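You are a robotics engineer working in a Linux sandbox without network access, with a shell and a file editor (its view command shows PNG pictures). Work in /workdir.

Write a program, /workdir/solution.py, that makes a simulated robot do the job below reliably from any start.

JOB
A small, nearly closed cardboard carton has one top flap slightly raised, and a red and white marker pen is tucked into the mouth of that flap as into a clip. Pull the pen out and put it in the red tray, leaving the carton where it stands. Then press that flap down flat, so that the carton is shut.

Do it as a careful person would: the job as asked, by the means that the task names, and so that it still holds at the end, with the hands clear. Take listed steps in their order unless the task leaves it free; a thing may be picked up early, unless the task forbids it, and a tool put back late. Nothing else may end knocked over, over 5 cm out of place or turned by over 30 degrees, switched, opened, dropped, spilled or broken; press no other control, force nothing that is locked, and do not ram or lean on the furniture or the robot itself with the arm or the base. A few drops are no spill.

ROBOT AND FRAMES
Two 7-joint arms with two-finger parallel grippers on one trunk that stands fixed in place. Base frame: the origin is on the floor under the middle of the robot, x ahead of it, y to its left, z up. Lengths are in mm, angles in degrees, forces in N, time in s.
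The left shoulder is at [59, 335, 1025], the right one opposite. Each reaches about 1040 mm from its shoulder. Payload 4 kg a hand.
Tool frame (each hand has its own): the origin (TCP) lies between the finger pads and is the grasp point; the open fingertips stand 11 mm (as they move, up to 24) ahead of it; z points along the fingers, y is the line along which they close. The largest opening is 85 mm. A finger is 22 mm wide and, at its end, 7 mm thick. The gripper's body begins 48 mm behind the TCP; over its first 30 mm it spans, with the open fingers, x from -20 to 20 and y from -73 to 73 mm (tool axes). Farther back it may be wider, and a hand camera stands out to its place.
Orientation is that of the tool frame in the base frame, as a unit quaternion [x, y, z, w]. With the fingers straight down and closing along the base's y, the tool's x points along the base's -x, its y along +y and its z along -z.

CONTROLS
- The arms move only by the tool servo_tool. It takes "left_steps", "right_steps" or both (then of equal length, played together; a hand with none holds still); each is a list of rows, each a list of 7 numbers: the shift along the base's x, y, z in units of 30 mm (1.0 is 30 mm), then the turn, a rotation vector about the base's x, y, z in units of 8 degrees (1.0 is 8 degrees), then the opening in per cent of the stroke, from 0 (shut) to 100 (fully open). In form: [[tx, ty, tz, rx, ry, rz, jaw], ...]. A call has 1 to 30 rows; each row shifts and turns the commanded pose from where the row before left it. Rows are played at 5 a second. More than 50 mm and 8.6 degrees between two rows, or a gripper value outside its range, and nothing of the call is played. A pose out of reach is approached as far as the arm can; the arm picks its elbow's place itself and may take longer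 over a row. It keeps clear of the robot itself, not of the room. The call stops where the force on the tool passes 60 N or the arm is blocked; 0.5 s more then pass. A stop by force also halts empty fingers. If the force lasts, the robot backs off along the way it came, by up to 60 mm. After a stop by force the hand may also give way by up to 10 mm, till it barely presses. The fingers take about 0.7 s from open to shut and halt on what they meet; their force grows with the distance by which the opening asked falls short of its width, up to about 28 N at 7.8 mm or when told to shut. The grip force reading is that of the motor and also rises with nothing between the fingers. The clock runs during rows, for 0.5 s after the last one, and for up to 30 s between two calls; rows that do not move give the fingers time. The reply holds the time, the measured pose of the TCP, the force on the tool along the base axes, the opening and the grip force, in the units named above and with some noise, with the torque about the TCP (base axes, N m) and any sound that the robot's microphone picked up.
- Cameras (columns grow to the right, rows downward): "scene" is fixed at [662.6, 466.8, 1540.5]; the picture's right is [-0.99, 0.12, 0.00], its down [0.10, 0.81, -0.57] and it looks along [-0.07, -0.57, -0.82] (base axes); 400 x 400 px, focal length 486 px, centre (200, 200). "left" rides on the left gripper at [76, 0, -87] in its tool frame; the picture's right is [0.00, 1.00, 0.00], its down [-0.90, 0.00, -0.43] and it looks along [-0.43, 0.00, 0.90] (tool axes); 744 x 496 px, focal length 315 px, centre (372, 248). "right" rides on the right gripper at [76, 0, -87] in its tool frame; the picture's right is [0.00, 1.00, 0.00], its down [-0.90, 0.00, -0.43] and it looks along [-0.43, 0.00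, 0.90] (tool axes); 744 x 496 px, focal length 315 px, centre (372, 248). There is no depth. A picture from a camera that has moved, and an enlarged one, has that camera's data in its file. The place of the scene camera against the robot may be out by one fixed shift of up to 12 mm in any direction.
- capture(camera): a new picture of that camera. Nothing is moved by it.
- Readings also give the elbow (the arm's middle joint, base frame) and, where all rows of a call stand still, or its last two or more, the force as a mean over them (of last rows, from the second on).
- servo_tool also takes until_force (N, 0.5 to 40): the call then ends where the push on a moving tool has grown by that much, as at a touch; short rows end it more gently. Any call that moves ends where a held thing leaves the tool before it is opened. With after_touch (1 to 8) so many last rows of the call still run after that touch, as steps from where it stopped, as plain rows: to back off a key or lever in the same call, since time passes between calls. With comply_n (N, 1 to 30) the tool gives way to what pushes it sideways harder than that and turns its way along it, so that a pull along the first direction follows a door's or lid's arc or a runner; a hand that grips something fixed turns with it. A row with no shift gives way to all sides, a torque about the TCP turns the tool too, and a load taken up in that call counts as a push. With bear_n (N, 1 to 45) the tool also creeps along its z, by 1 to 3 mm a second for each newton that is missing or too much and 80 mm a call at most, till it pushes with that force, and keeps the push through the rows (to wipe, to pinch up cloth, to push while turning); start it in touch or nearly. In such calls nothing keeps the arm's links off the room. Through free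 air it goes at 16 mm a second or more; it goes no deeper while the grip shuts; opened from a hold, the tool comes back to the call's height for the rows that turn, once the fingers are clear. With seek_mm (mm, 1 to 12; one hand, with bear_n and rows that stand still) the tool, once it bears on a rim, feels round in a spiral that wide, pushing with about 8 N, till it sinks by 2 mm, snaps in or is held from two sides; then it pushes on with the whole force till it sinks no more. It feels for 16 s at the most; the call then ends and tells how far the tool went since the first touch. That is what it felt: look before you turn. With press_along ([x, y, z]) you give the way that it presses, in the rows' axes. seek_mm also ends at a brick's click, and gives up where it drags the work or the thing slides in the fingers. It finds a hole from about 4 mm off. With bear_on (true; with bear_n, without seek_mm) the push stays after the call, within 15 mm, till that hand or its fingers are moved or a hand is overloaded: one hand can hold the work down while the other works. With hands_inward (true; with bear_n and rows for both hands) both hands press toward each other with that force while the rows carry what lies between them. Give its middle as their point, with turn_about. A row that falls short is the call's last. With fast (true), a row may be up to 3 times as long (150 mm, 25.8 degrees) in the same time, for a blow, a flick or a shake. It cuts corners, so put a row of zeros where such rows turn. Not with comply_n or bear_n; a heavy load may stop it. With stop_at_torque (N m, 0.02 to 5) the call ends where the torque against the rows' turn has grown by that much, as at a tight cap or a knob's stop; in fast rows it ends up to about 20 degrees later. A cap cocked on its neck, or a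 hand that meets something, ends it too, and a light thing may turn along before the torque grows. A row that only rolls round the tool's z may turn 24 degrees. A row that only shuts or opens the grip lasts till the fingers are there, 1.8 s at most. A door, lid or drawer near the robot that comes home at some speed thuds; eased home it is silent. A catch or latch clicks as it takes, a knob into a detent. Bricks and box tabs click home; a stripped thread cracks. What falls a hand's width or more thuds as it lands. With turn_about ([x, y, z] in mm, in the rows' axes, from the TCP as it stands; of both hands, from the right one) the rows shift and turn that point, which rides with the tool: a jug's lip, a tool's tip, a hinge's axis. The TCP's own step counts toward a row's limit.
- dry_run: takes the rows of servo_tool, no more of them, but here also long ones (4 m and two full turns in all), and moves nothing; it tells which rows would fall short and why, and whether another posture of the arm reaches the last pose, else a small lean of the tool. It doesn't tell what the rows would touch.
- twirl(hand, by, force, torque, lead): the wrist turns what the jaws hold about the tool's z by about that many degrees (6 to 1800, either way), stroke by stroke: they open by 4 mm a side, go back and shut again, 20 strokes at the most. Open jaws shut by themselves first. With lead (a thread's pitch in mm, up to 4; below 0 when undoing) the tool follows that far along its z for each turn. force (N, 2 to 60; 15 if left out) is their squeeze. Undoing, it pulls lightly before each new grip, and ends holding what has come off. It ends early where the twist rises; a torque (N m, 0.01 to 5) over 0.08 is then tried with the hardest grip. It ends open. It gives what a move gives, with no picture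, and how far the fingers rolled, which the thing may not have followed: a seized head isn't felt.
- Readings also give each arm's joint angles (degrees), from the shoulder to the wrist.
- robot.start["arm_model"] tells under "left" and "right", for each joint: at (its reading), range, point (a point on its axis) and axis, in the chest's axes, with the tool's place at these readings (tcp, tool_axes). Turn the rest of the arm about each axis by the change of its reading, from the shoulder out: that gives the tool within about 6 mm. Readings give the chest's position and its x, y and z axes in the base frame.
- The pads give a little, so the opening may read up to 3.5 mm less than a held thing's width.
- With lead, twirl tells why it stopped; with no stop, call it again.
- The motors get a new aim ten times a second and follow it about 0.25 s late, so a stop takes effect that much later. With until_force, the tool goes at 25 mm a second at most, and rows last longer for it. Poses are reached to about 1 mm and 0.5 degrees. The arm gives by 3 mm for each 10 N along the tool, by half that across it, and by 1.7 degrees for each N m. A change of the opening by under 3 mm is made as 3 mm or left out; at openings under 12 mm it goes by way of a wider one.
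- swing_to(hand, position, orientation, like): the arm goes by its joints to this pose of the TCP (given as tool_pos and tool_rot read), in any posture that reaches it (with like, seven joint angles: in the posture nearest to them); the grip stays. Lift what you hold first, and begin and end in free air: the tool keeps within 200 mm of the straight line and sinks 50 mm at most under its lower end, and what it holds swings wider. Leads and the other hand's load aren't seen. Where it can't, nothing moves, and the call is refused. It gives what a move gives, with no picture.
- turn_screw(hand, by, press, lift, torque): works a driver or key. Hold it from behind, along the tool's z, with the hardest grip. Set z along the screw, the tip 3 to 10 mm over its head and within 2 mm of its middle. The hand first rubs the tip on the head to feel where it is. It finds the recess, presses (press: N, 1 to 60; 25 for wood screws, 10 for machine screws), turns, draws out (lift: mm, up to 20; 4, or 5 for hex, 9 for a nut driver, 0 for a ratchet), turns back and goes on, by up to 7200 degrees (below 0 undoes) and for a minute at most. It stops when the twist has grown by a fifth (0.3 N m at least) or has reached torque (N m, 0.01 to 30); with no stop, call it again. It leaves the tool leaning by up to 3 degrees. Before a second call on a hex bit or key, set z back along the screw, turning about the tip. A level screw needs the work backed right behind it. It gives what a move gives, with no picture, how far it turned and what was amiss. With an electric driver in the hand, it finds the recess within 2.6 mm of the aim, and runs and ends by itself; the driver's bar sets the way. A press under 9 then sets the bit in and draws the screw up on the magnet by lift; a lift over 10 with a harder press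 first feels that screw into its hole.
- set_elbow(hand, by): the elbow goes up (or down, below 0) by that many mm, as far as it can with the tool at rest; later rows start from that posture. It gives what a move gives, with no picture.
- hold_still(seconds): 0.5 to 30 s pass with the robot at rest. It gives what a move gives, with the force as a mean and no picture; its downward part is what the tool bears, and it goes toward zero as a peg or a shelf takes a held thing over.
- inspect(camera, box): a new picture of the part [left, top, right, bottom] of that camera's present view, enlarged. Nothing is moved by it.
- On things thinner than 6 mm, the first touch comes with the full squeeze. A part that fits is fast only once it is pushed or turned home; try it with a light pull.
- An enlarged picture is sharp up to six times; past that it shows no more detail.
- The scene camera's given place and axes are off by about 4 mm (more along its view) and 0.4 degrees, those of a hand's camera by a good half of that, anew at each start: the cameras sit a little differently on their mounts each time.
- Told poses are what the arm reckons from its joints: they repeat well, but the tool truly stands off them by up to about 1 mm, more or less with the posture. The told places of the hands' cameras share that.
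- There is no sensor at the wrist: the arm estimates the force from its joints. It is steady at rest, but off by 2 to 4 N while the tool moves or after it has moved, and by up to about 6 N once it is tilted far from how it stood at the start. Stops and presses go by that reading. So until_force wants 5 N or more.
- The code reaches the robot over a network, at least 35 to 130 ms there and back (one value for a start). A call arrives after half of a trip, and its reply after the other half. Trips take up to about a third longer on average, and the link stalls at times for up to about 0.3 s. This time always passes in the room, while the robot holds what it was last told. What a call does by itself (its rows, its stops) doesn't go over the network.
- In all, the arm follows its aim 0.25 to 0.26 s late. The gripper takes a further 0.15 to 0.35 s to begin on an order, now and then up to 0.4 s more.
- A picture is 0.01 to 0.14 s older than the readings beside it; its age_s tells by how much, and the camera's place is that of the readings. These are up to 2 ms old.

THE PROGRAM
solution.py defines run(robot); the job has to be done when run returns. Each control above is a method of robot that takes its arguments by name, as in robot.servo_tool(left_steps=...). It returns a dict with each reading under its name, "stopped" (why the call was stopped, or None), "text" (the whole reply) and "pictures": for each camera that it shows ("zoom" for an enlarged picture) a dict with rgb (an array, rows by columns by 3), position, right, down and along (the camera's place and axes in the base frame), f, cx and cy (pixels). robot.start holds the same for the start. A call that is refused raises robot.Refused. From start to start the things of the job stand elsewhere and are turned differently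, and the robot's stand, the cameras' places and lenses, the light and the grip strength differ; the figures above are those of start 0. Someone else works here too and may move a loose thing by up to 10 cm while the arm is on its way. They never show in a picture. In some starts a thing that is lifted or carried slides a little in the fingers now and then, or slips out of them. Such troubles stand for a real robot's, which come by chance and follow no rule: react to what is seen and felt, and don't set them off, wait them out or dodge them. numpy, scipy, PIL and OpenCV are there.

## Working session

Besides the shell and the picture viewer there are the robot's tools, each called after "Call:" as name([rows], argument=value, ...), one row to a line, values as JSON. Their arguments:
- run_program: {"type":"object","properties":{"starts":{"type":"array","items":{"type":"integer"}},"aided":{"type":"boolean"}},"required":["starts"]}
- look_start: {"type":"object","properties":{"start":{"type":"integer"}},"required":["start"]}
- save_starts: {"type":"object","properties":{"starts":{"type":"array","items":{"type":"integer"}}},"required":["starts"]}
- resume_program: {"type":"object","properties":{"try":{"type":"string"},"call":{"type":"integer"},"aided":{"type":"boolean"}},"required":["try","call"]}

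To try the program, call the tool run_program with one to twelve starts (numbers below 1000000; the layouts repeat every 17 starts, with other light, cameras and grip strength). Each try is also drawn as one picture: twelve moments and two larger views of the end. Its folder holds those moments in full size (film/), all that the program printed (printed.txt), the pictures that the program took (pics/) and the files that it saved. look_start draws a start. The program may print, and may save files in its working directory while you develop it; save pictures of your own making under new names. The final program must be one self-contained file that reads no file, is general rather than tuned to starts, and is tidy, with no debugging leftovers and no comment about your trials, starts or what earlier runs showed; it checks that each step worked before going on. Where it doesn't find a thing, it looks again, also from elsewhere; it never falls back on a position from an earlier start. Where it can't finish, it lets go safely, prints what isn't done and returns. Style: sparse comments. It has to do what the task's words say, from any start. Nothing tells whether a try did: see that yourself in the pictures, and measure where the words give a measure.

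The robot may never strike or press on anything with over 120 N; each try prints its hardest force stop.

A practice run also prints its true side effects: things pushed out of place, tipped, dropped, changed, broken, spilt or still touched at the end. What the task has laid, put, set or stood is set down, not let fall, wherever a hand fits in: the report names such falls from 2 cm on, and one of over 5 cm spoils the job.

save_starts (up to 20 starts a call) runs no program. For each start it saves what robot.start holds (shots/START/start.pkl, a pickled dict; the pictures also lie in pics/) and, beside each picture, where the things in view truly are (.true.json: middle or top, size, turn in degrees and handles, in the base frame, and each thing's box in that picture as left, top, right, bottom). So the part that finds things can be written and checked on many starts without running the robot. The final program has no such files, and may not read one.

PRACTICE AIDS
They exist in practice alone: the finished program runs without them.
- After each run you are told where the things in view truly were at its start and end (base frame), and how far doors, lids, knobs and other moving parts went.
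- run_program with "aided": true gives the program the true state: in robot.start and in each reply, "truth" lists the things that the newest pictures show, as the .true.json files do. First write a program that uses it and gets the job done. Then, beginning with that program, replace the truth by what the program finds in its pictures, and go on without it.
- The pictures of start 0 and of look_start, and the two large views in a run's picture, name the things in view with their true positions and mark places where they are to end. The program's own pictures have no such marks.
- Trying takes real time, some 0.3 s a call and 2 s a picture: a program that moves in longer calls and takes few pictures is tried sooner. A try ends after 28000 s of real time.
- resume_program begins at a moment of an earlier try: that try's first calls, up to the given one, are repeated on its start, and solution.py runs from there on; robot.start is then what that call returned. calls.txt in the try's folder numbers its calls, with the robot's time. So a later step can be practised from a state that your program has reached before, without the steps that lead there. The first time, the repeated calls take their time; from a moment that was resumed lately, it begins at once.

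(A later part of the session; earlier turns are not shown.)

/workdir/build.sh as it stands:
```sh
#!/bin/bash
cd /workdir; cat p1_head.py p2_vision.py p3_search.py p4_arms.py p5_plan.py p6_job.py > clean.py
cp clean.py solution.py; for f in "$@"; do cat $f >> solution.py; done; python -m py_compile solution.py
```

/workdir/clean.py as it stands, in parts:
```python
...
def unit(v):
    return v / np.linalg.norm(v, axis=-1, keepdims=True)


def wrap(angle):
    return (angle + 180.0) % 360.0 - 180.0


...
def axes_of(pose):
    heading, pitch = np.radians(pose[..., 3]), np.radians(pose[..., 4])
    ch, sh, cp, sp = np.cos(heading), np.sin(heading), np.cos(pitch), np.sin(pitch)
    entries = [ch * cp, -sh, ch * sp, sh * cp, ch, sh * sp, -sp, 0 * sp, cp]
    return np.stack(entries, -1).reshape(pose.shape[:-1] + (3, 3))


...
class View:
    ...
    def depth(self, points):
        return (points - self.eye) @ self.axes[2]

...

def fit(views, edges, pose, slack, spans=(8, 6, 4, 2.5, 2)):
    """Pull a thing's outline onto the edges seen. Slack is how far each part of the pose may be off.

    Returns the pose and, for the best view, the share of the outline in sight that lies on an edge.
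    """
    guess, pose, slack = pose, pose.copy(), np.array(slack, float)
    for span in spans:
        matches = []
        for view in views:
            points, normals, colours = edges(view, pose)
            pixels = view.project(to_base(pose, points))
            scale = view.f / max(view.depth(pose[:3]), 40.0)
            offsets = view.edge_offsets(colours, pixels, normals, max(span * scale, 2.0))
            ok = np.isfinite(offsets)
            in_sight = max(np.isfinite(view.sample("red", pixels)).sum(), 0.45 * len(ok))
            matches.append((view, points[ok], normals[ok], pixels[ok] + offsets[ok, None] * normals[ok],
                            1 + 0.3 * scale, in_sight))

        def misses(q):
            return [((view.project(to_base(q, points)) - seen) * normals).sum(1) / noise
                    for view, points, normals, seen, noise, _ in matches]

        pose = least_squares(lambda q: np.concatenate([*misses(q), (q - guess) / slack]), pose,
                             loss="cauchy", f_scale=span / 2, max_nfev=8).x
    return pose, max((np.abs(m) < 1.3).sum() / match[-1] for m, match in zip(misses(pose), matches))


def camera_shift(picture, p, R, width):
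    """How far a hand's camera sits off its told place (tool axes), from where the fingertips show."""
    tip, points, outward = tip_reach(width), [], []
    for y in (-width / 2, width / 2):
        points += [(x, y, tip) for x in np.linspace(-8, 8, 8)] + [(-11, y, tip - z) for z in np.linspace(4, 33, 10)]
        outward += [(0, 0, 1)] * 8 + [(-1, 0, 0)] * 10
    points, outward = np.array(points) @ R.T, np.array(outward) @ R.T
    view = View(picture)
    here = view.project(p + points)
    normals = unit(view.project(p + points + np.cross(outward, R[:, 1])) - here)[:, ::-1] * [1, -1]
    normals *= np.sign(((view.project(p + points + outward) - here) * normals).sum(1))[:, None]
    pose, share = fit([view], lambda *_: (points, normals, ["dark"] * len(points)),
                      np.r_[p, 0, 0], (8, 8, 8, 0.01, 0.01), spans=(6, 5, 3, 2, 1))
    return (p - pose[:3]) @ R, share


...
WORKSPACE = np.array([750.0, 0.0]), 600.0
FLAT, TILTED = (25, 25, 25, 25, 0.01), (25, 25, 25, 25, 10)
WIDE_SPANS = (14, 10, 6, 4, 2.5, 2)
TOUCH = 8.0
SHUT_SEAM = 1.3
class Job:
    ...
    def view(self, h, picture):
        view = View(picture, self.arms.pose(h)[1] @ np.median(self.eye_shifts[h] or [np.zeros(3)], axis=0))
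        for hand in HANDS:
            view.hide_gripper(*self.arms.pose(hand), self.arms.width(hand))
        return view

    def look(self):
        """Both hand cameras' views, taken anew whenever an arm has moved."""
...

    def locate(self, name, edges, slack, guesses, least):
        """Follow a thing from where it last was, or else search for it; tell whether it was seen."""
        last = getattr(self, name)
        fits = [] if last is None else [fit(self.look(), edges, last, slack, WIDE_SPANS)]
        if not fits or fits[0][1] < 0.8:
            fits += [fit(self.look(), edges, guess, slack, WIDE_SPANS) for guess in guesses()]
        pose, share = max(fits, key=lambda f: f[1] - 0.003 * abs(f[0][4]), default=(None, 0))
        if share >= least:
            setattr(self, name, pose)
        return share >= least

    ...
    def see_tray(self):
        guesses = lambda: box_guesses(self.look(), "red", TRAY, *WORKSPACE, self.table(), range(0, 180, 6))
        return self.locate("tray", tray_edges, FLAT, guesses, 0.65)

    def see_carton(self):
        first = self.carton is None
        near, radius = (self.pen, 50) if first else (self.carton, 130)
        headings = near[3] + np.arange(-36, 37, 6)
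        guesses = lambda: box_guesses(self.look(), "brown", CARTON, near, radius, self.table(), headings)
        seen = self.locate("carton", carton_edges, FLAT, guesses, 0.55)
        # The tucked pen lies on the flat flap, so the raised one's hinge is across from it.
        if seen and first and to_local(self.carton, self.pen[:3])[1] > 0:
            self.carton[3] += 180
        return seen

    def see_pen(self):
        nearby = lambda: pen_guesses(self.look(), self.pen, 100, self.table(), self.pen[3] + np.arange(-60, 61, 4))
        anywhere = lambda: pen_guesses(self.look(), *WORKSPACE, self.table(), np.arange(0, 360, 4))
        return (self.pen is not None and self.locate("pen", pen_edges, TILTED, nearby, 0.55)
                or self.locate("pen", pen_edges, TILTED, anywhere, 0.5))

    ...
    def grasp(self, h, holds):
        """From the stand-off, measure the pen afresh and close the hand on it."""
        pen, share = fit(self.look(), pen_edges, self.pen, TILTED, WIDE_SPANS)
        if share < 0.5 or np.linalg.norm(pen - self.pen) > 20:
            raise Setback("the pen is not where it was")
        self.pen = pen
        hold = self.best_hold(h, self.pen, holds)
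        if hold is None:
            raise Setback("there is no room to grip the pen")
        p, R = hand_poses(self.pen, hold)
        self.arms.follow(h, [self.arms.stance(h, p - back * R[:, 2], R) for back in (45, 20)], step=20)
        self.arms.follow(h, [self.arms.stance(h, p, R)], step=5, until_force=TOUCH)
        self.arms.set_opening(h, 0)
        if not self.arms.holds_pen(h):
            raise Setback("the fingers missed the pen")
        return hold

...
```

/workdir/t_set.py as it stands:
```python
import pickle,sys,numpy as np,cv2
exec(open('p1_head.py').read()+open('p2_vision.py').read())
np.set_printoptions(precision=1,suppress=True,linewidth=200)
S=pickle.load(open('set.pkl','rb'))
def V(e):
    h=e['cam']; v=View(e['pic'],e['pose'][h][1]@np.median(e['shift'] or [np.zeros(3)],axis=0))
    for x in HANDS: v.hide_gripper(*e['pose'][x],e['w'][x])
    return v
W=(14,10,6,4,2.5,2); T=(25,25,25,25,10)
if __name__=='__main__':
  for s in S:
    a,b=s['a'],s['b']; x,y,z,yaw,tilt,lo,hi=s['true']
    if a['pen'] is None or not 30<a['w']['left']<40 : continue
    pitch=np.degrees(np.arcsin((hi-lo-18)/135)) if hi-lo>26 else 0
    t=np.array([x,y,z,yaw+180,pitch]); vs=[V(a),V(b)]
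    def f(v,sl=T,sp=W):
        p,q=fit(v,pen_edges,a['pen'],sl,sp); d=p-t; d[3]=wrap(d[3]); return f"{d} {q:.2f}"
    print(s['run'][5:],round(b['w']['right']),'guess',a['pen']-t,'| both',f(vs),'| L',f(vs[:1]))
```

```bash
cd /workdir && cat > t_ang.py <<'E'
from t_set import *
for s in S:
    a,b=s['a'],s['b']; x,y,z,yaw,tilt,lo,hi=s['true']
    pitch=np.degrees(np.arcsin((hi-lo-18)/135)) if hi-lo>26 else 0
    t=np.array([x,y,z,yaw+180,pitch]); vs=[V(a),V(b)]
    if s['run'][5:] in('010_start3','011_start5'): continue
    def f(v,sl=T,sp=W):
        p,q=fit(v,pen_edges,t+[1,-2,2,1,-2],sl,sp); d=p-t; d[3]=wrap(d[3]); return f"{d} {q:.2f}"
    ang=[round(np.degrees(np.arccos(abs(unit(v.eye-t[:3])@axes_of(t)[:,0])))) for v in vs]
    if a['time']>75 and abs(z-792)<3: continue
    print(s['run'][5:],round(a['time']),ang,[round(v.depth(t[:3])) for v in vs],'both',f(vs),'| L',f(vs[:1]),'| R',f(vs[1:]))
E
python t_ang.py
```

```text
010_start10 17 [39, 76] [286, 285] both [ 0.7 -0.  -2.8 -0.4 -0.7] 0.99 | L [-0.5  5.6  3.4  0.1  0.2] 0.99 | R [-0.6 -1.2  0.9 -0.5  0.4] 1.00
010_start10 30 [74, 24] [208, 237] both [ 0.6  1.3  0.8 -0.1 -0.9] 1.00 | L [ 0.9  1.2 -0.1 -0.3 -0.2] 1.00 | R [-0.  -6.4  4.  -0.6  0.2] 0.86
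010_start10 37 [89, 14] [180, 179] both [ 0.7  0.5 -0.3 -0.1 -0.6] 1.00 | L [ 1.   0.4 -0.6 -0.2 -0.7] 1.00 | R [-0.1 -3.   1.7 -0.8 -0.3] 0.75
010_start10 42 [78, 14] [123, 179] both [ 4.5  0.2 -0.9 -4.9  0.1] 0.63 | L [ 4.4  0.3 -0.4 -4.7 -1.7] 0.67 | R [13.1 -1.2  2.3  0.8 -1.5] 0.16
010_start10 47 [76, 40] [123, 376] both [  5.2   2.5   5.3 -16.   -0.2] 0.34 | L [  5.5   1.2   1.2 -14.3   7.4] 0.32 | R [-1.1 -5.7 -7.  19.   2.4] 0.08
010_start10 56 [77, 44] [285, 414] both [-1.1  0.7  2.3  1.4 -2.7] 0.71 | L [-0.9  0.4  0.9  0.4 -1.1] 0.71 | R [-0.4 10.1 -2.4  1.5 -2.5] 0.68
010_start10 65 [51, 63] [419, 249] both [ 0.7  1.1 -2.3  0.6 -0.1] 0.71 | L [-0.9 -0.2 -2.5 -0.1  0.7] 0.71 | R [ 1.5  5.1 -7.2  1.5 -2.6] 0.66
010_start2 15 [40, 76] [285, 280] both [ 1.   1.1 -3.6 -0.1 -1.5] 1.00 | L [-0.9  7.1  3.5 -0.1 -0.1] 1.00 | R [-1.  -0.6  1.8 -0.5  0.3] 1.00
010_start2 28 [74, 22] [206, 231] both [ 1.6  0.9  1.3 -0.1 -0.8] 0.98 | L [ 2.2  0.9  0.9 -0.4 -0. ] 0.98 | R [ 0.3 -5.7  3.7 -0.5  0.1] 0.88
010_start2 36 [89, 13] [175, 174] both [ 1.2 -0.5  2.6  2.  -5.9] 0.72 | L [ 2.3  0.3 -0.6  0.   0. ] 1.00 | R [ 0.3 20.7 -8.3  1.  -7.8] 0.56
010_start2 40 [72, 13] [124, 174] both [ 0.3  2.1  1.9  2.7 -6. ] 0.71 | L [  9.6  -7.9 -16.  -14.7  24.7] 0.51 | R [13.5 -1.5  4.6 -0.8 -2. ] 0.08
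010_start2 46 [66, 50] [126, 448] both [-2.3 -2.5  2.6 -7.2 -3.5] 0.52 | L [-3.5 -5.9 13.6  1.6 -2.1] 0.32 | R [ 2.1 -1.2  1.8 -0.8 -5. ] 0.48
010_start2 56 [76, 55] [288, 482] both [-0.1  2.   2.2 -0.7 -0.2] 0.71 | L [-0.3  2.1  1.4 -0.3 -1.1] 0.71 | R [  4.2  96.3 -36.4  15.1  -8.8] 0.76
010_start2 66 [55, 68] [421, 253] both [ 0.   2.  -0.7 -0.3  0.5] 0.71 | L [-0.   1.8 -0.9 -0.6  0.6] 0.71 | R [  4.8   7.2  -4.8 -15.2  -2. ] 0.52
010_start4 15 [35, 86] [277, 288] both [ 1.5 -0.8  2.3 -0.3  0.5] 1.00 | L [ 1. -2.  2.  1. -2.] 0.00 | R [ 1.5 -0.8  2.3 -0.3  0.5] 1.00
010_start4 26 [73, 26] [206, 239] both [ 1.3  0.6  0.3 -0.2 -0.4] 0.98 | L [ 0.6  0.9  1.8 -0.  -0.7] 0.98 | R [ 0.4 -7.8  4.1 -0.4  0.7] 0.88
010_start4 34 [89, 14] [176, 181] both [ 1.8 -0.4  0.2 -0.7 -0.8] 1.00 | L [ 1.4 -0.2  0.7 -0.8 -1. ] 1.00 | R [ 2.2  6.9 -2.7  0.7 -3.6] 0.68
010_start4 38 [77, 14] [117, 181] both [ 3.9 -0.4  0.5 -3.5 -1.1] 0.68 | L [ 10.2 -12.2 -17.7 -14.4  25.5] 0.40 | R [-7.2  9.4 -6.8 -4.5 -2.7] 0.26
010_start4 45 [78, 81] [119, 444] both [-1.7 -5.2 -2.6 -8.2  2.5] 0.71 | L [ 0.5 -2.8  9.7 -7.5  2.7] 0.48 | R [-0.2  1.5  1.2 -2.3 10.8] 0.52
010_start4 53 [72, 79] [280, 478] both [-0.8  1.2  2.7  0.1  0.6] 0.71 | L [-2.8  1.5  7.3  0.5 -4.6] 0.71 | R [  5.5 102.4 -43.2  -1.5  -0.4] 0.77
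010_start4 62 [47, 89] [420, 272] both [ 0.   0.5 -1.2  1.   1.3] 0.82 | L [-2.   0.9 -0.1  0.1  0.7] 0.80 | R [ 0.9  1.9 -1.1 -0.6 -2.9] 0.48
011_start1 17 [38, 76] [276, 280] both [-0.7  1.2 -1.4 -0.7  0. ] 0.96 | L [ 2.1  6.2  2.3  1.  -0.8] 0.83 | R [-1.2  0.6  0.8 -0.3  0.5] 0.95
011_start1 31 [72, 25] [199, 234] both [ 0.   0.6  1.6 -0.  -0.6] 0.98 | L [ 0.7  0.4  0.4 -0.2  0.6] 1.00 | R [-0.9 -3.5  3.4 -0.4  0.1] 0.88
011_start1 40 [72, 37] [196, 190] both [ 0.8  0.  -0.5 -0.6  1.3] 0.94 | L [ 1.   0.4  0.3  0.4 -2.4] 1.00 | R [-0.1  6.3 -5.4 -0.1 -2.6] 0.36
011_start1 47 [64, 45] [286, 235] both [ 0.2  0.7  1.1 -0.2  0. ] 0.95 | L [ 1.1 -0.  -0.5  0.1  0.9] 1.00 | R [-0.4 -0.   1.8 -0.1  0.3] 0.93
011_start1 58 [38, 75] [276, 278] both [ 0.3  0.8 -3.  -1.  -0.5] 0.96 | L [2.5 7.  4.7 0.1 1.2] 0.83 | R [-0.1  0.2 -1.2 -0.3 -0.3] 0.95
011_start1 71 [73, 24] [196, 233] both [ 1.1 -0.1  0.3 -0.5 -0.6] 0.95 | L [ 1.8 -0.1  0.   0.1  0.5] 1.00 | R [-0.5  0.4  0.1 -0.1 -0.9] 0.93
011_start1 78 [86, 9] [174, 173] both [ 0.8 -0.2 -0.3  0.6 -3.3] 0.96 | L [ 0.9 -0.4 -1.   0.2 -3.1] 0.98 | R [-0.7  2.1 -1.6  0.9 -3.9] 0.75
011_start1 90 [73, 79] [117, 365] both [-1.  -2.2  2.5 -9.9 -0.4] 0.60 | L [ 1.3 -3.8 14.  -0.4  1.9] 0.36 | R [ -1.4   6.6  -0.7 -11.5   2.1] 0.71
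011_start14 13 [42, 67] [281, 285] both [ 1.6  0.2 -3.8 -0.1 -1.2] 0.97 | L [ 0.3  6.8  5.9 -0.   1. ] 1.00 | R [ 0.9 -1.5  0.  -0.4  0.1] 0.95
011_start14 27 [74, 22] [204, 240] both [ 0.6  2.6  2.8  0.1 -4.7] 0.88 | L [ 1.4  1.9 -0.  -0.5  0.3] 1.00 | R [ 0.4 10.2 -0.6 -0.7 -6.4] 0.73
011_start14 34 [90, 10] [178, 182] both [ 1.8  0.9 -0.5 -0.5 -0.6] 1.00 | L [ 2.   1.  -0.4 -0.8 -0.1] 1.00 | R [  0.1 -32.8  12.5   0.7   7.7] 0.45
011_start14 53 [81, 42] [232, 493] both [ 0.9  1.8 -1.5 -0.8  1.1] 0.88 | L [ 1.   2.  -0.1 -0.9  0.8] 0.86 | R [  0.2  19.2 -13.6   1.   -1.1] 0.64
011_start14 63 [66, 60] [185, 422] both [ 1.   1.7 -2.4 -0.3 -1.7] 0.62 | L [ 0.2  1.5 -1.7  0.4 -0.4] 0.62 | R [ 5.4  8.3 -9.1  3.  -3.7] 0.74
011_start14 71 [49, 67] [129, 381] both [ -8.9   4.8 -12.4  -4.5  -7.9] 0.49 | L [ -8.9   4.8 -12.4  -4.5  -7.9] 0.49 | R [ 1. -2.  2.  1. -2.] 0.00
011_start6 17 [42, 66] [276, 276] both [ 0.1  1.2 -3.2 -0.2 -1.1] 1.00 | L [ 0.3  2.6 -1.2 -0.1 -0.7] 1.00 | R [-0.   0.8 -2.2 -0.2 -0.8] 0.98
011_start6 30 [74, 23] [198, 237] both [ 0.6  1.   0.8 -0.3 -0.6] 1.00 | L [ 1.   0.8 -0.3 -0.5  0.2] 1.00 | R [ 0.3 -5.   3.2 -0.4  0.3] 0.82
011_start6 37 [90, 13] [173, 178] both [ 0.8  0.6 -0.8 -0.2  0. ] 1.00 | L [ 1.1  0.5 -1.7 -0.4  0.3] 1.00 | R [ 0.1  6.7 -2.7 -0.1 -2.7] 0.59
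011_start6 55 [88, 53] [226, 449] both [-0.2  0.1  0.3  1.1  1.9] 0.59 | L [0.2 0.4 0.9 0.5 0.4] 0.62 | R [-12.2 -17.4  -8.6  49.9  -0.5] 0.50
011_start6 65 [67, 68] [180, 413] both [ 0.3  0.6 -0.4 -0.1  0.3] 0.77 | L [ 0.7  0.9 -0.8 -0.7 -0.1] 0.62 | R [ 2.   7.2 -6.4  1.  -0.9] 0.77
011_start6 72 [53, 58] [122, 375] both [ -4.5   7.6 -11.1  -3.2  -5.3] 0.56 | L [ -4.5   7.6 -11.1  -3.2  -5.3] 0.56 | R [ 1. -2.  2.  1. -2.] 0.00
011_start7 15 [38, 76] [280, 277] both [ 1.3 -0.7 -1.8 -0.2 -0.1] 0.96 | L [ 0.7  5.6  3.1 -0.  -0.9] 0.83 | R [ 1.1 -1.1 -0.6 -0.2  0.3] 0.96
011_start7 29 [72, 24] [202, 234] both [ 0.9  0.3 -0.3 -0.4 -0.3] 0.98 | L [ 1.   0.6  0.8 -0.6  0.2] 1.00 | R [ 0.3 -4.9  1.8 -0.1  0.4] 0.88
011_start7 36 [89, 13] [178, 175] both [ 1.  -0.5 -0.2 -0.9  0.7] 1.00 | L [ 1.1 -0.6 -0.2 -1.   0. ] 1.00 | R [ -0.9  56.2 -23.7   1.3 -20.1] 0.45
011_start7 46 [77, 76] [120, 412] both [ 0.5  0.1  1.  -1.1 -1.6] 0.76 | L [ 0.5  0.1  1.  -1.1 -1.6] 0.76 | R [ 1. -2.  2.  1. -2.] 0.00
011_start7 49 [77, 68] [120, 472] both [ 2.8  4.6 -0.9  5.4 -1.1] 0.56 | L [ 3.   3.3 12.   2.3 -2.2] 0.38 | R [-1.2  1.6  7.3 -0.2 12.4] 0.40
011_start7 57 [73, 71] [281, 492] both [ 0.4  1.1  2.3 -0.3 -0.3] 0.71 | L [ 0.3  1.1  2.4 -0.3 -0.7] 0.71 | R [ -0.6 202.2 -80.7  -1.   -1.3] 0.61
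011_start7 66 [55, 83] [418, 265] both [ 1.3  0.6 -0.3  0.2  1.4] 0.71 | L [-0.4  1.2  1.7 -0.3  0.7] 0.71 | R [ 3.2  4.1 -0.5 -0.8 -3.6] 0.52
011_start9 14 [38, 76] [281, 278] both [ 0.9  0.8 -1.4  0.3  0. ] 0.98 | L [-0.6  7.1  5.3 -0.1  0.9] 0.91 | R [0.6 0.  1.2 0.  0.8] 0.96
011_start9 27 [73, 24] [203, 234] both [  0.2   3.    4.7   2.2 -12. ] 0.67 | L [ 0.5  1.3 -0.1 -0.3  0.1] 1.00 | R [  1.4  33.9  -7.1  -2.6 -16. ] 0.66
011_start9 35 [90, 2] [177, 179] both [ 0.4  1.   0.6 -0.8 -1.9] 1.00 | L [ 0.6  0.9 -0.7 -0.5 -1. ] 1.00 | R [-21.8   4.7   3.6  35.2 -12.3] 0.16
011_start9 58 [60, 47] [228, 583] both [-1.3  0.3  0.4 -0.4 -1.2] 0.65 | L [ -3.3  -5.2 -26.7   0.1 -11.4] 0.64 | R [  0.7   4.9   4.8 -16.9   7. ] 0.50
011_start9 73 [86, 53] [178, 401] both [-3.6 -0.5  2.8  2.1  7. ] 0.61 | L [-2.1  0.6 -0.   0.6  0.5] 0.62 | R [-0.5 -5.  -3.2 -6.9 -1.2] 0.04
011_start9 81 [83, 71] [124, 379] both [ -2.5  -5.2   6.9   7.6 -35.4] 0.42 | L [ -2.5  -5.2   6.9   7.6 -35.4] 0.42 | R [ 1. -2.  2.  1. -2.] 0.00
```

```bash
cd /workdir && python - <<'E'
import re
v=open('p2_vision.py').read()
v=v.replace('def fit(views, edges, pose, slack, spans=(8, 6, 4, 2.5, 2)):','def fit(views, edges, pose, slack, spans=(14, 10, 6, 4, 2.5, 2)):')
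v=v.replace('''def camera_shift(''','''def fit_tray(views, guess):
    return fit(views, tray_edges, guess, (25, 25, 25, 25, 0.01))


def fit_carton(views, guess):
    return fit(views, carton_edges, guess, (25, 25, 25, 25, 0.01))


def fit_pen(views, guess):
    """Seen end-on, the tail blends with what lies behind it, so such views are a last resort."""
    slack = (25, 25, 25, 25, 10)
    side_on = [view for view in views if abs(unit(view.eye - guess[:3]) @ axes_of(guess)[:, 0]) < 0.85]
    pose, share = fit(side_on or views, pen_edges, guess, slack)
    if share < 0.5 and 0 < len(side_on) < len(views):
        return fit(views, pen_edges, guess, slack)
    return pose, share


def camera_shift(''')
open('p2_vision.py','w').write(v)
j=open('p6_job.py').read()
j=j.replace('''FLAT, TILTED = (25, 25, 25, 25, 0.01), (25, 25, 25, 25, 10)
WIDE_SPANS = (14, 10, 6, 4, 2.5, 2)
''','')
j=j.replace('def locate(self, name, edges, slack, guesses, least):','def locate(self, name, refine, guesses, least):')
j=j.replace('[fit(self.look(), edges, last, slack, WIDE_SPANS)]','[refine(self.look(), last)]')
j=j.replace('[fit(self.look(), edges, guess, slack, WIDE_SPANS) for guess in guesses()]','[refine(self.look(), guess) for guess in guesses()]')
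j=j.replace('tray_edges, FLAT,','fit_tray,').replace('carton_edges, FLAT,','fit_carton,').replace('"pen", pen_edges, TILTED,','"pen", fit_pen,')
j=j.replace('fit(self.look(), pen_edges, self.pen, TILTED, WIDE_SPANS)','fit_pen(self.look(), self.pen)')
open('p6_job.py','w').write(j)
E
grep -n "TILTED\|FLAT\b\|WIDE_SPANS" p*.py; ./build.sh dev.py; awk 'length>120' clean.py; python -m pyflakes clean.py 2>&1 | head
```

```text
LOOSE_HOLDS = grid(PEN_BALANCE + np.array([-7, 0, 7]), (3, 4, 5, 6, 7, 9, 12), range(-40, 41, 10), (0, 180), range(-35, 36, 5))
python3.13: No module named pyflakes
```

Call:
run_program(starts=[17,19,20,25,28,29,30,32,33,48], aided=true)

```text
start 17: the program ran to its end; ended at 86 s after 52 calls; force stops 0; side effects: none; picture: runs/012_start17/film.png
truly, at the start (base frame, mm): marker pen middle [763.0, -143.0, 845.0], turned -90.0 degrees; red reject tray top [795.0, 145.0, 783.0], turned 106.0 degrees; screw carton back flap middle [794.0, -120.0, 845.0], turned to -65.0 degrees (shut -90.0, open 0.0); screw carton front flap middle [748.0, -120.0, 835.0], turned to -90.0 degrees (shut -90.0, open 5.0); screw carton right flap middle [770.0, -165.0, 832.0], turned to -90.0 degrees (shut -90.0, open 13.0); screw carton left flap middle [770.0, -75.0, 832.0], turned to -90.0 degrees (shut -90.0, open 0.0); screw carton middle [770.0, -120.0, 807.0], turned -90.0 degrees
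truly, at the end (base frame, mm): marker pen middle [794.0, 145.0, 792.0], turned -74.0 degrees; red reject tray top [795.0, 145.0, 783.0], turned 106.0 degrees; screw carton back flap middle [793.0, -120.0, 835.0], turned to -90.0 degrees (shut -90.0, open 0.0); screw carton front flap middle [749.0, -120.0, 835.0], turned to -90.0 degrees (shut -90.0, open 5.0); screw carton left flap middle [771.0, -74.0, 832.0], turned to -90.0 degrees (shut -90.0, open 0.0); screw carton right flap middle [771.0, -165.0, 832.0], turned to -90.0 degrees (shut -90.0, open 13.0); screw carton middle [771.0, -120.0, 807.0], turned -90.0 degrees; screw middle [788.0, -139.0, 786.0], turned -78.0 degrees; red reject tray middle [795.0, 145.0, 795.0], turned 106.0 degrees; cable gland middle [966.0, -242.0, 792.0], turned 125.0 degrees; cross-head screwdriver middle [970.0, 134.0, 792.0], turned -96.0 degrees; screw middle [960.0, -320.0, 785.0], turned -87.0 degrees; screw middle [970.0, -308.0, 785.0], turned 158.0 degrees; screw middle [980.0, -330.0, 785.0], turned -2.0 degrees; screw middle [958.0, -363.0, 785.0], turned 88.0 degrees; socket box middle [1040.0, -250.0, 804.0], turned -87.0 degrees
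truly, parts that move: screw carton back flap turns from -90 (shut) to 0 (open) degrees: -65 at the start, -90 to -65 on the way, -90 at the end; screw carton front flap turns from -90 (shut) to 5 (open) degrees: -90 at the start, -90 to -90 on the way, -90 at the end; screw carton right flap turns from -90 (shut) to 13 (open) degrees: -90 at the start, -90 to -90 on the way, -90 at the end; screw carton left flap turns from -90 (shut) to 0 (open) degrees: -90 at the start, -90 to -90 on the way, -90 at the end; socket lid turns from 0 (shut) to 115 (open) degrees: -0 at the start, -0 to -0 on the way, -0 at the end; gasket carton front flap turns from -90 (shut) to 8 (open) degrees: 8 at the start, 8 to 8 on the way, 8 at the end; gland carton right flap turns from -90 (shut) to 0 (open) degrees: -3 at the start, -3 to -3 on the way, -3 at the end
Done: the pen is in the tray and the flap is shut.

start 19: the program ran to its end; ended at 80 s after 47 calls; force stops 0; side effects: none; picture: runs/012_start19/film.png
truly, at the start (base frame, mm): marker pen middle [813.0, -143.0, 845.0], turned -90.0 degrees; red reject tray top [796.0, 179.0, 783.0], turned 169.0 degrees; screw carton back flap middle [844.0, -120.0, 845.0], turned to -65.0 degrees (shut -90.0, open 0.0); screw carton front flap middle [798.0, -120.0, 835.0], turned to -90.0 degrees (shut -90.0, open 5.0)
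truly, at the end (base frame, mm): marker pen middle [796.0, 178.0, 792.0], turned -41.0 degrees; red reject tray top [796.0, 179.0, 783.0], turned 169.0 degrees; screw carton back flap middle [843.0, -120.0, 835.0], turned to -90.0 degrees (shut -90.0, open 0.0); screw carton front flap middle [799.0, -120.0, 835.0], turned to -90.0 degrees (shut -90.0, open 5.0); screw carton right flap middle [821.0, -165.0, 832.0], turned to -90.0 degrees (shut -90.0, open 13.0); screw carton left flap middle [821.0, -74.0, 832.0], turned to -90.0 degrees (shut -90.0, open 0.0); screw carton middle [821.0, -120.0, 807.0], turned -90.0 degrees; screw middle [838.0, -139.0, 786.0], turned -78.0 degrees; red reject tray middle [796.0, 179.0, 795.0], turned 169.0 degrees; cable gland middle [1016.0, -242.0, 792.0], turned 125.0 degrees; cross-head screwdriver middle [1020.0, 134.0, 792.0], turned -96.0 degrees; screw middle [1010.0, -319.0, 785.0], turned -87.0 degrees; screw middle [1020.0, -307.0, 785.0], turned 158.0 degrees; screw middle [1030.0, -330.0, 785.0], turned -2.0 degrees; screw middle [1008.0, -363.0, 785.0], turned 88.0 degrees; socket box middle [1090.0, -250.0, 804.0], turned -87.0 degrees
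truly, parts that move: screw carton back flap turns from -90 (shut) to 0 (open) degrees: -65 at the start, -90 to -65 on the way, -90 at the end; screw carton front flap turns from -90 (shut) to 5 (open) degrees: -90 at the start, -90 to -90 on the way, -90 at the end; screw carton left flap turns from -90 (shut) to 0 (open) degrees: -90 at the start, -90 to -90 on the way, -90 at the end; screw carton right flap turns from -90 (shut) to 13 (open) degrees: -90 at the start, -90 to -90 on the way, -90 at the end; parts scale tare button slides from 0 (shut) to 2 (open) mm: -0 at the start, -0 to -0 on the way, -0 at the end; gland carton front flap turns from -90 (shut) to 11 (open) degrees: 11 at the start, 11 to 11 on the way, 11 at the end; gasket carton front flap turns from -90 (shut) to 8 (open) degrees: 8 at the start, 8 to 8 on the way, 8 at the end; gland carton right flap turns from -90 (shut) to 0 (open) degrees: -3 at the start, -3 to -3 on the way, -3 at the end
Done: the pen is in the tray and the flap is shut.

start 20: the program ran to its end; ended at 85 s after 49 calls; force stops 0; side effects: none; picture: runs/012_start20/film.png
truly, at the start (base frame, mm): marker pen middle [713.0, -143.0, 845.0], turned -90.0 degrees; red reject tray top [725.0, 213.0, 783.0], turned -39.0 degrees; screw carton back flap middle [744.0, -120.0, 845.0], turned to -65.0 degrees (shut -90.0, open 0.0); screw carton front flap middle [698.0, -120.0, 835.0], turned to -90.0 degrees (shut -90.0, open 5.0); screw carton right flap middle [720.0, -165.0, 832.0], turned to -90.0 degrees (shut -90.0, open 13.0); red reject tray middle [725.0, 213.0, 795.0], turned -39.0 degrees; screw carton left flap middle [720.0, -75.0, 832.0], turned to -90.0 degrees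 (shut -90.0, open 0.0); screw carton middle [720.0, -120.0, 807.0], turned -90.0 degrees
truly, at the end (base frame, mm): marker pen middle [722.0, 213.0, 792.0], turned -70.0 degrees; red reject tray top [725.0, 213.0, 783.0], turned -39.0 degrees; screw carton back flap middle [742.0, -120.0, 835.0], turned to -90.0 degrees (shut -90.0, open 0.0); screw carton front flap middle [698.0, -120.0, 835.0], turned to -90.0 degrees (shut -90.0, open 5.0); screw carton left flap middle [720.0, -74.0, 832.0], turned to -90.0 degrees (shut -90.0, open 0.0); screw carton right flap middle [720.0, -165.0, 832.0], turned to -90.0 degrees (shut -90.0, open 13.0); screw carton middle [720.0, -120.0, 807.0], turned -90.0 degrees; screw middle [737.0, -139.0, 786.0], turned -78.0 degrees; cable gland middle [916.0, -242.0, 792.0], turned 125.0 degrees; cross-head screwdriver middle [920.0, 134.0, 792.0], turned -96.0 degrees; red reject tray middle [725.0, 213.0, 795.0], turned -39.0 degrees; screw middle [910.0, -320.0, 785.0], turned -87.0 degrees; screw middle [920.0, -308.0, 785.0], turned 158.0 degrees; screw middle [930.0, -330.0, 785.0], turned -2.0 degrees; screw middle [908.0, -363.0, 785.0], turned 88.0 degrees; socket box middle [990.0, -250.0, 804.0], turned -87.0 degrees
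truly, parts that move: screw carton back flap turns from -90 (shut) to 0 (open) degrees: -65 at the start, -90 to -65 on the way, -90 at the end; screw carton front flap turns from -90 (shut) to 5 (open) degrees: -90 at the start, -90 to -90 on the way, -90 at the end; screw carton right flap turns from -90 (shut) to 13 (open) degrees: -90 at the start, -90 to -90 on the way, -90 at the end; screw carton left flap turns from -90 (shut) to 0 (open) degrees: -90 at the start, -90 to -90 on the way, -90 at the end; socket lid turns from 0 (shut) to 115 (open) degrees: -0 at the start, -0 to -0 on the way, -0 at the end; gasket carton front flap turns from -90 (shut) to 8 (open) degrees: 8 at the start, 8 to 8 on the way, 8 at the end; gasket carton left flap turns from -90 (shut) to 0 (open) degrees: -15 at the start, -15 to -15 on the way, -15 at the end; gasket carton right flap turns from -90 (shut) to 0 (open) degrees: 0 at the start, 0 to 0 on the way, 0 at the end
Done: the pen is in the tray and the flap is shut.

start 25: the program ran to its end; ended at 81 s after 48 calls; force stops 0; side effects: none; picture: runs/012_start25/film.png
truly, at the start (base frame, mm): marker pen middle [763.0, -143.0, 845.0], turned -90.0 degrees; red reject tray top [733.0, 184.0, 783.0], turned -24.0 degrees; screw carton back flap middle [794.0, -120.0, 845.0], turned to -65.0 degrees (shut -90.0, open 0.0); screw carton front flap middle [748.0, -120.0, 835.0], turned to -90.0 degrees (shut -90.0, open 5.0); screw carton right flap middle [770.0, -165.0, 832.0], turned to -90.0 degrees (shut -90.0, open 13.0); red reject tray middle [733.0, 184.0, 795.0], turned -24.0 degrees; screw carton left flap middle [770.0, -75.0, 832.0], turned to -90.0 degrees (shut -90.0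, open 0.0); screw carton middle [770.0, -120.0, 807.0], turned -90.0 degrees
truly, at the end (base frame, mm): marker pen middle [730.0, 183.0, 792.0], turned -54.0 degrees; red reject tray top [733.0, 184.0, 783.0], turned -24.0 degrees; screw carton back flap middle [792.0, -120.0, 835.0], turned to -90.0 degrees (shut -90.0, open 0.0); screw carton front flap middle [748.0, -120.0, 835.0], turned to -90.0 degrees (shut -90.0, open 5.0); screw carton right flap middle [770.0, -165.0, 832.0], turned to -90.0 degrees (shut -90.0, open 13.0); screw carton left flap middle [770.0, -74.0, 832.0], turned to -90.0 degrees (shut -90.0, open 0.0); screw carton middle [770.0, -120.0, 807.0], turned -90.0 degrees; screw middle [787.0, -139.0, 786.0], turned -78.0 degrees; red reject tray middle [733.0, 184.0, 795.0], turned -24.0 degrees; cable gland middle [966.0, -242.0, 792.0], turned 125.0 degrees; cross-head screwdriver middle [970.0, 134.0, 792.0], turned -96.0 degrees; screw middle [960.0, -320.0, 785.0], turned -87.0 degrees; screw middle [970.0, -308.0, 785.0], turned 158.0 degrees; screw middle [980.0, -330.0, 785.0], turned -2.0 degrees; screw middle [958.0, -363.0, 785.0], turned 88.0 degrees; socket box middle [1040.0, -250.0, 804.0], turned -87.0 degrees
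truly, parts that move: screw carton back flap turns from -90 (shut) to 0 (open) degrees: -65 at the start, -90 to -65 on the way, -90 at the end; screw carton front flap turns from -90 (shut) to 5 (open) degrees: -90 at the start, -90 to -90 on the way, -90 at the end; screw carton right flap turns from -90 (shut) to 13 (open) degrees: -90 at the start, -90 to -90 on the way, -90 at the end; screw carton left flap turns from -90 (shut) to 0 (open) degrees: -90 at the start, -90 to -90 on the way, -90 at the end; socket lid turns from 0 (shut) to 115 (open) degrees: -0 at the start, -0 to -0 on the way, -0 at the end; gasket carton front flap turns from -90 (shut) to 8 (open) degrees: 8 at the start, 8 to 8 on the way, 8 at the end; gland carton right flap turns from -90 (shut) to 0 (open) degrees: -3 at the start, -3 to -3 on the way, -3 at the end; gasket carton left flap turns from -90 (shut) to 0 (open) degrees: -15 at the start, -15 to -15 on the way, -15 at the end
Done: the pen is in the tray and the flap is shut.

start 28: the program ran to its end; ended at 86 s after 48 calls; force stops 0; side effects: none; picture: runs/012_start28/film.png
truly, at the start (base frame, mm): marker pen middle [763.0, -143.0, 845.0], turned -90.0 degrees; red reject tray top [820.0, 106.0, 783.0], turned 169.0 degrees; screw carton back flap middle [794.0, -120.0, 845.0], turned to -65.0 degrees (shut -90.0, open 0.0)
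truly, at the end (base frame, mm): marker pen middle [817.0, 107.0, 792.0], turned -41.0 degrees; red reject tray top [820.0, 106.0, 783.0], turned 169.0 degrees; screw carton back flap middle [792.0, -120.0, 835.0], turned to -90.0 degrees (shut -90.0, open 0.0); screw carton front flap middle [749.0, -120.0, 835.0], turned to -90.0 degrees (shut -90.0, open 5.0); screw carton left flap middle [771.0, -74.0, 832.0], turned to -90.0 degrees (shut -90.0, open 0.0); screw carton right flap middle [770.0, -165.0, 832.0], turned to -90.0 degrees (shut -90.0, open 13.0); screw carton middle [770.0, -120.0, 807.0], turned -90.0 degrees; screw middle [787.0, -139.0, 786.0], turned -78.0 degrees; red reject tray middle [820.0, 106.0, 795.0], turned 169.0 degrees; cable gland middle [966.0, -242.0, 792.0], turned 125.0 degrees; cross-head screwdriver middle [970.0, 134.0, 792.0], turned -96.0 degrees; screw middle [960.0, -320.0, 785.0], turned -87.0 degrees; screw middle [970.0, -308.0, 785.0], turned 158.0 degrees; screw middle [980.0, -330.0, 785.0], turned -2.0 degrees; screw middle [958.0, -363.0, 785.0], turned 88.0 degrees; socket box middle [1040.0, -250.0, 804.0], turned -87.0 degrees
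truly, parts that move: screw carton back flap turns from -90 (shut) to 0 (open) degrees: -65 at the start, -90 to -65 on the way, -90 at the end; screw carton right flap turns from -90 (shut) to 13 (open) degrees: -90 at the start, -90 to -90 on the way, -90 at the end; screw carton front flap turns from -90 (shut) to 5 (open) degrees: -90 at the start, -90 to -90 on the way, -90 at the end; screw carton left flap turns from -90 (shut) to 0 (open) degrees: -90 at the start, -90 to -90 on the way, -90 at the end; socket lid turns from 0 (shut) to 115 (open) degrees: -0 at the start, -0 to -0 on the way, -0 at the end; gasket carton front flap turns from -90 (shut) to 8 (open) degrees: 8 at the start, 8 to 8 on the way, 8 at the end; gland carton front flap turns from -90 (shut) to 11 (open) degrees: 11 at the start, 11 to 11 on the way, 11 at the end; gasket carton left flap turns from -90 (shut) to 0 (open) degrees: -15 at the start, -15 to -15 on the way, -15 at the end
Done: the pen is in the tray and the flap is shut.

start 29: the program ran to its end; ended at 84 s after 49 calls; force stops 0; side effects: none; picture: runs/012_start29/film.png
truly, at the start (base frame, mm): marker pen middle [763.0, -143.0, 845.0], turned -90.0 degrees; red reject tray top [768.0, 173.0, 783.0], turned 121.0 degrees; screw carton back flap middle [794.0, -120.0, 845.0], turned to -65.0 degrees (shut -90.0, open 0.0); red reject tray middle [768.0, 173.0, 795.0], turned 121.0 degrees; screw carton front flap middle [748.0, -120.0, 835.0], turned to -90.0 degrees (shut -90.0, open 5.0); screw carton right flap middle [770.0, -165.0, 832.0], turned to -90.0 degrees (shut -90.0, open 13.0); screw carton left flap middle [770.0, -75.0, 832.0], turned to -90.0 degrees (shut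 -90.0, open 0.0); screw carton middle [770.0, -120.0, 807.0], turned -90.0 degrees
truly, at the end (base frame, mm): marker pen middle [763.0, 172.0, 792.0], turned -83.0 degrees; red reject tray top [768.0, 173.0, 783.0], turned 121.0 degrees; screw carton back flap middle [792.0, -120.0, 835.0], turned to -90.0 degrees (shut -90.0, open 0.0); screw carton front flap middle [748.0, -120.0, 835.0], turned to -90.0 degrees (shut -90.0, open 5.0); screw carton right flap middle [770.0, -165.0, 832.0], turned to -90.0 degrees (shut -90.0, open 13.0); screw carton left flap middle [770.0, -74.0, 832.0], turned to -90.0 degrees (shut -90.0, open 0.0); screw carton middle [770.0, -120.0, 807.0], turned -90.0 degrees; red reject tray middle [768.0, 173.0, 795.0], turned 121.0 degrees; cable gland middle [966.0, -242.0, 792.0], turned 125.0 degrees; cross-head screwdriver middle [970.0, 134.0, 792.0], turned -96.0 degrees; screw middle [960.0, -320.0, 785.0], turned -87.0 degrees; screw middle [970.0, -308.0, 785.0], turned 158.0 degrees; screw middle [980.0, -330.0, 785.0], turned -2.0 degrees; screw middle [958.0, -363.0, 785.0], turned 88.0 degrees; socket box middle [1040.0, -250.0, 804.0], turned -87.0 degrees; grey parts tray middle [1005.0, -320.0, 787.0], turned -90.0 degrees
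truly, parts that move: screw carton back flap turns from -90 (shut) to 0 (open) degrees: -65 at the start, -90 to -65 on the way, -90 at the end; screw carton front flap turns from -90 (shut) to 5 (open) degrees: -90 at the start, -90 to -90 on the way, -90 at the end; screw carton right flap turns from -90 (shut) to 13 (open) degrees: -90 at the start, -90 to -90 on the way, -90 at the end; screw carton left flap turns from -90 (shut) to 0 (open) degrees: -90 at the start, -90 to -90 on the way, -90 at the end; socket lid turns from 0 (shut) to 115 (open) degrees: -0 at the start, -0 to -0 on the way, -0 at the end; gland carton front flap turns from -90 (shut) to 11 (open) degrees: 11 at the start, 11 to 11 on the way, 11 at the end; gasket carton front flap turns from -90 (shut) to 8 (open) degrees: 8 at the start, 8 to 8 on the way, 8 at the end; gland carton right flap turns from -90 (shut) to 0 (open) degrees: -3 at the start, -3 to -3 on the way, -3 at the end
Done: the pen is in the tray and the flap is shut.

start 30: the program ran to its end; ended at 78 s after 47 calls; force stops 0; side effects: none; picture: runs/012_start30/film.png
truly, at the start (base frame, mm): marker pen middle [813.0, -143.0, 845.0], turned -90.0 degrees; red reject tray top [794.0, 229.0, 783.0], turned 105.0 degrees; screw carton back flap middle [844.0, -120.0, 845.0], turned to -65.0 degrees (shut -90.0, open 0.0)
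truly, at the end (base frame, mm): marker pen middle [789.0, 228.0, 792.0], turned -76.0 degrees; red reject tray top [794.0, 229.0, 783.0], turned 105.0 degrees; screw carton back flap middle [842.0, -120.0, 835.0], turned to -90.0 degrees (shut -90.0, open 0.0); screw carton front flap middle [798.0, -120.0, 835.0], turned to -90.0 degrees (shut -90.0, open 5.0); screw carton right flap middle [820.0, -165.0, 832.0], turned to -90.0 degrees (shut -90.0, open 13.0); screw carton left flap middle [820.0, -75.0, 832.0], turned to -90.0 degrees (shut -90.0, open 0.0); screw carton middle [820.0, -120.0, 807.0], turned -90.0 degrees; screw middle [837.0, -140.0, 786.0], turned -78.0 degrees; cable gland middle [1016.0, -242.0, 792.0], turned 125.0 degrees; cross-head screwdriver middle [1020.0, 134.0, 792.0], turned -96.0 degrees; screw middle [1010.0, -320.0, 785.0], turned -87.0 degrees; screw middle [1020.0, -308.0, 785.0], turned 158.0 degrees; red reject tray middle [794.0, 229.0, 795.0], turned 105.0 degrees; screw middle [1030.0, -330.0, 785.0], turned -2.0 degrees; screw middle [1008.0, -363.0, 785.0], turned 88.0 degrees; socket box middle [1090.0, -250.0, 804.0], turned -87.0 degrees
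truly, parts that move: screw carton back flap turns from -90 (shut) to 0 (open) degrees: -65 at the start, -90 to -65 on the way, -90 at the end; screw carton right flap turns from -90 (shut) to 13 (open) degrees: -90 at the start, -90 to -90 on the way, -90 at the end; screw carton front flap turns from -90 (shut) to 5 (open) degrees: -90 at the start, -90 to -90 on the way, -90 at the end; screw carton left flap turns from -90 (shut) to 0 (open) degrees: -90 at the start, -90 to -90 on the way, -90 at the end; socket lid turns from 0 (shut) to 115 (open) degrees: -0 at the start, -0 to -0 on the way, -0 at the end; parts scale tare button slides from 0 (shut) to 2 (open) mm: -0 at the start, -0 to -0 on the way, -0 at the end; gland carton front flap turns from -90 (shut) to 11 (open) degrees: 11 at the start, 11 to 11 on the way, 11 at the end; gasket carton right flap turns from -90 (shut) to 0 (open) degrees: 0 at the start, 0 to 0 on the way, 0 at the end
Done: the pen is in the tray and the flap is shut.

start 32: the program ran to its end; ended at 85 s after 49 calls; force stops 0; side effects: none; picture: runs/012_start32/film.png
truly, at the start (base frame, mm): marker pen middle [763.0, -143.0, 845.0], turned -90.0 degrees; red reject tray top [761.0, 324.0, 783.0], turned -171.0 degrees; screw carton back flap middle [794.0, -120.0, 845.0], turned to -65.0 degrees (shut -90.0, open 0.0); screw carton front flap middle [748.0, -120.0, 835.0], turned to -90.0 degrees (shut -90.0, open 5.0); screw carton right flap middle [770.0, -165.0, 832.0], turned to -90.0 degrees (shut -90.0, open 13.0); screw carton left flap middle [770.0, -75.0, 832.0], turned to -90.0 degrees (shut -90.0, open 0.0); screw carton middle [770.0, -120.0, 807.0], turned -90.0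 degrees; red reject tray middle [761.0, 324.0, 795.0], turned -171.0 degrees
truly, at the end (base frame, mm): marker pen middle [758.0, 325.0, 792.0], turned -20.0 degrees; red reject tray top [761.0, 324.0, 783.0], turned -171.0 degrees; screw carton back flap middle [792.0, -120.0, 835.0], turned to -90.0 degrees (shut -90.0, open 0.0); screw carton front flap middle [748.0, -120.0, 835.0], turned to -90.0 degrees (shut -90.0, open 5.0); screw carton right flap middle [770.0, -165.0, 832.0], turned to -90.0 degrees (shut -90.0, open 13.0); screw carton left flap middle [770.0, -74.0, 832.0], turned to -90.0 degrees (shut -90.0, open 0.0); screw carton middle [770.0, -120.0, 807.0], turned -90.0 degrees; screw middle [787.0, -139.0, 786.0], turned -78.0 degrees; cable gland middle [966.0, -242.0, 792.0], turned 125.0 degrees; cross-head screwdriver middle [970.0, 134.0, 792.0], turned -96.0 degrees; screw middle [960.0, -320.0, 785.0], turned -87.0 degrees; screw middle [970.0, -308.0, 785.0], turned 158.0 degrees; red reject tray middle [761.0, 324.0, 795.0], turned -171.0 degrees; screw middle [980.0, -330.0, 785.0], turned -2.0 degrees; screw middle [958.0, -363.0, 785.0], turned 88.0 degrees; socket box middle [1040.0, -250.0, 804.0], turned -87.0 degrees
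truly, parts that move: screw carton back flap turns from -90 (shut) to 0 (open) degrees: -65 at the start, -90 to -65 on the way, -90 at the end; screw carton front flap turns from -90 (shut) to 5 (open) degrees: -90 at the start, -90 to -90 on the way, -90 at the end; screw carton right flap turns from -90 (shut) to 13 (open) degrees: -90 at the start, -90 to -90 on the way, -90 at the end; screw carton left flap turns from -90 (shut) to 0 (open) degrees: -90 at the start, -90 to -90 on the way, -90 at the end; socket lid turns from 0 (shut) to 115 (open) degrees: -0 at the start, -0 to -0 on the way, -0 at the end; gasket carton front flap turns from -90 (shut) to 8 (open) degrees: 8 at the start, 8 to 8 on the way, 8 at the end; gland carton right flap turns from -90 (shut) to 0 (open) degrees: -3 at the start, -3 to -3 on the way, -3 at the end; gasket carton left flap turns from -90 (shut) to 0 (open) degrees: -15 at the start, -15 to -15 on the way, -15 at the end
Done: the pen is in the tray and the flap is shut.

start 33: the program ran to its end; ended at 85 s after 48 calls; force stops 0; side effects: none; picture: runs/012_start33/film.png
truly, at the start (base frame, mm): marker pen middle [713.0, -93.0, 845.0], turned -90.0 degrees; red reject tray top [756.0, 326.0, 783.0], turned 124.0 degrees; screw carton back flap middle [744.0, -70.0, 845.0], turned to -65.0 degrees (shut -90.0, open 0.0); screw carton right flap middle [720.0, -115.0, 832.0], turned to -90.0 degrees (shut -90.0, open 13.0); screw carton front flap middle [698.0, -70.0, 835.0], turned to -90.0 degrees (shut -90.0, open 5.0); screw carton middle [720.0, -70.0, 807.0], turned -90.0 degrees; screw carton left flap middle [720.0, -25.0, 832.0], turned to -90.0 degrees (shut -90.0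, open 0.0)
truly, at the end (base frame, mm): marker pen middle [755.0, 327.0, 792.0], turned -86.0 degrees; red reject tray top [756.0, 326.0, 783.0], turned 124.0 degrees; screw carton back flap middle [742.0, -70.0, 835.0], turned to -90.0 degrees (shut -90.0, open 0.0); screw carton front flap middle [698.0, -70.0, 835.0], turned to -90.0 degrees (shut -90.0, open 5.0); screw carton right flap middle [720.0, -115.0, 832.0], turned to -90.0 degrees (shut -90.0, open 13.0); screw carton left flap middle [720.0, -24.0, 832.0], turned to -90.0 degrees (shut -90.0, open 0.0); screw carton middle [720.0, -70.0, 807.0], turned -90.0 degrees; screw middle [737.0, -89.0, 786.0], turned -78.0 degrees; cable gland middle [916.0, -192.0, 792.0], turned 125.0 degrees; cross-head screwdriver middle [920.0, 184.0, 792.0], turned -96.0 degrees; screw middle [910.0, -270.0, 785.0], turned -87.0 degrees; screw middle [920.0, -258.0, 785.0], turned 158.0 degrees; red reject tray middle [756.0, 326.0, 795.0], turned 124.0 degrees; screw middle [930.0, -280.0, 785.0], turned -2.0 degrees; screw middle [908.0, -313.0, 785.0], turned 88.0 degrees; socket box middle [990.0, -200.0, 804.0], turned -87.0 degrees
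truly, parts that move: screw carton back flap turns from -90 (shut) to 0 (open) degrees: -65 at the start, -90 to -65 on the way, -90 at the end; screw carton right flap turns from -90 (shut) to 13 (open) degrees: -90 at the start, -90 to -90 on the way, -90 at the end; screw carton front flap turns from -90 (shut) to 5 (open) degrees: -90 at the start, -90 to -90 on the way, -90 at the end; screw carton left flap turns from -90 (shut) to 0 (open) degrees: -90 at the start, -90 to -90 on the way, -90 at the end; socket lid turns from 0 (shut) to 115 (open) degrees: -0 at the start, -0 to -0 on the way, -0 at the end; socket lid turns from 0 (shut) to 115 (open) degrees: -0 at the start, -0 to -0 on the way, -0 at the end; socket lid turns from 0 (shut) to 115 (open) degrees: -0 at the start, -0 to -0 on the way, -0 at the end; gland carton front flap turns from -90 (shut) to 11 (open) degrees: 11 at the start, 11 to 11 on the way, 11 at the end
Done: the pen is in the tray and the flap is shut.

start 48: the program ran to its end; ended at 121 s after 98 calls; force stops 0; side effects: none; picture: runs/012_start48/film.png
truly, at the start (base frame, mm): marker pen middle [763.0, -93.0, 845.0], turned -90.0 degrees; red reject tray top [720.0, 333.0, 783.0], turned -9.0 degrees; screw carton back flap middle [794.0, -70.0, 845.0], turned to -65.0 degrees (shut -90.0, open 0.0); red reject tray middle [720.0, 333.0, 795.0], turned -9.0 degrees; screw carton right flap middle [770.0, -115.0, 832.0], turned to -90.0 degrees (shut -90.0, open 13.0); screw carton front flap middle [748.0, -70.0, 835.0], turned to -90.0 degrees (shut -90.0, open 5.0); screw carton left flap middle [770.0, -24.0, 832.0], turned to -90.0 degrees (shut -90.0, open 0.0); screw carton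 middle [770.0, -70.0, 807.0], turned -90.0 degrees
truly, at the end (base frame, mm): marker pen middle [716.0, 346.0, 792.0], turned -39.0 degrees; red reject tray top [720.0, 333.0, 783.0], turned -9.0 degrees; screw carton back flap middle [794.0, -70.0, 845.0], turned to -65.0 degrees (shut -90.0, open 0.0); screw carton right flap middle [770.0, -115.0, 832.0], turned to -90.0 degrees (shut -90.0, open 13.0); screw carton front flap middle [748.0, -70.0, 835.0], turned to -90.0 degrees (shut -90.0, open 5.0)
truly, parts that move: screw carton back flap turns from -90 (shut) to 0 (open) degrees: -65 at the start, -65 to -65 on the way, -65 at the end; screw carton right flap turns from -90 (shut) to 13 (open) degrees: -90 at the start, -90 to -90 on the way, -90 at the end; screw carton front flap turns from -90 (shut) to 5 (open) degrees: -90 at the start, -90 to -90 on the way, -90 at the end; screw carton left flap turns from -90 (shut) to 0 (open) degrees: -90 at the start, -90 to -90 on the way, -90 at the end; socket lid turns from 0 (shut) to 115 (open) degrees: -0 at the start, -0 to -0 on the way, -0 at the end; gland carton front flap turns from -90 (shut) to 11 (open) degrees: 11 at the start, 11 to 11 on the way, 11 at the end; gasket carton front flap turns from -90 (shut) to 8 (open) degrees: 8 at the start, 8 to 8 on the way, 8 at the end; gland carton right flap turns from -90 (shut) to 0 (open) degrees: -3 at the start, -3 to -3 on the way, -3 at the end
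Trying again: the left hand stopped short (stopped in row 1 (left hand): the held thing left the tool; the commanded pose is now the measured one).
Trying again: the left hand stopped short (stopped in row 6 (left hand): the held thing left the tool; the commanded pose is now the measured one).
Trying again: the left hand stopped short (stopped in row 4 (left hand): the held thing left the tool; the commanded pose is now the measured one).
Trying again: the pen is not where it was.
Trying again: neither hand can get at the pen.
Trying again: neither hand can get at the pen.
Trying again: neither hand can get at the pen.
Trying again: neither hand can get at the pen.
Trying again: neither hand can get at the pen.
Trying again: neither hand can get at the pen.
Trying again: neither hand can get at the pen.
Trying again: neither hand can get at the pen.
Not done: the pen is not in the tray and the flap is not shut, because too many tries failed.
```

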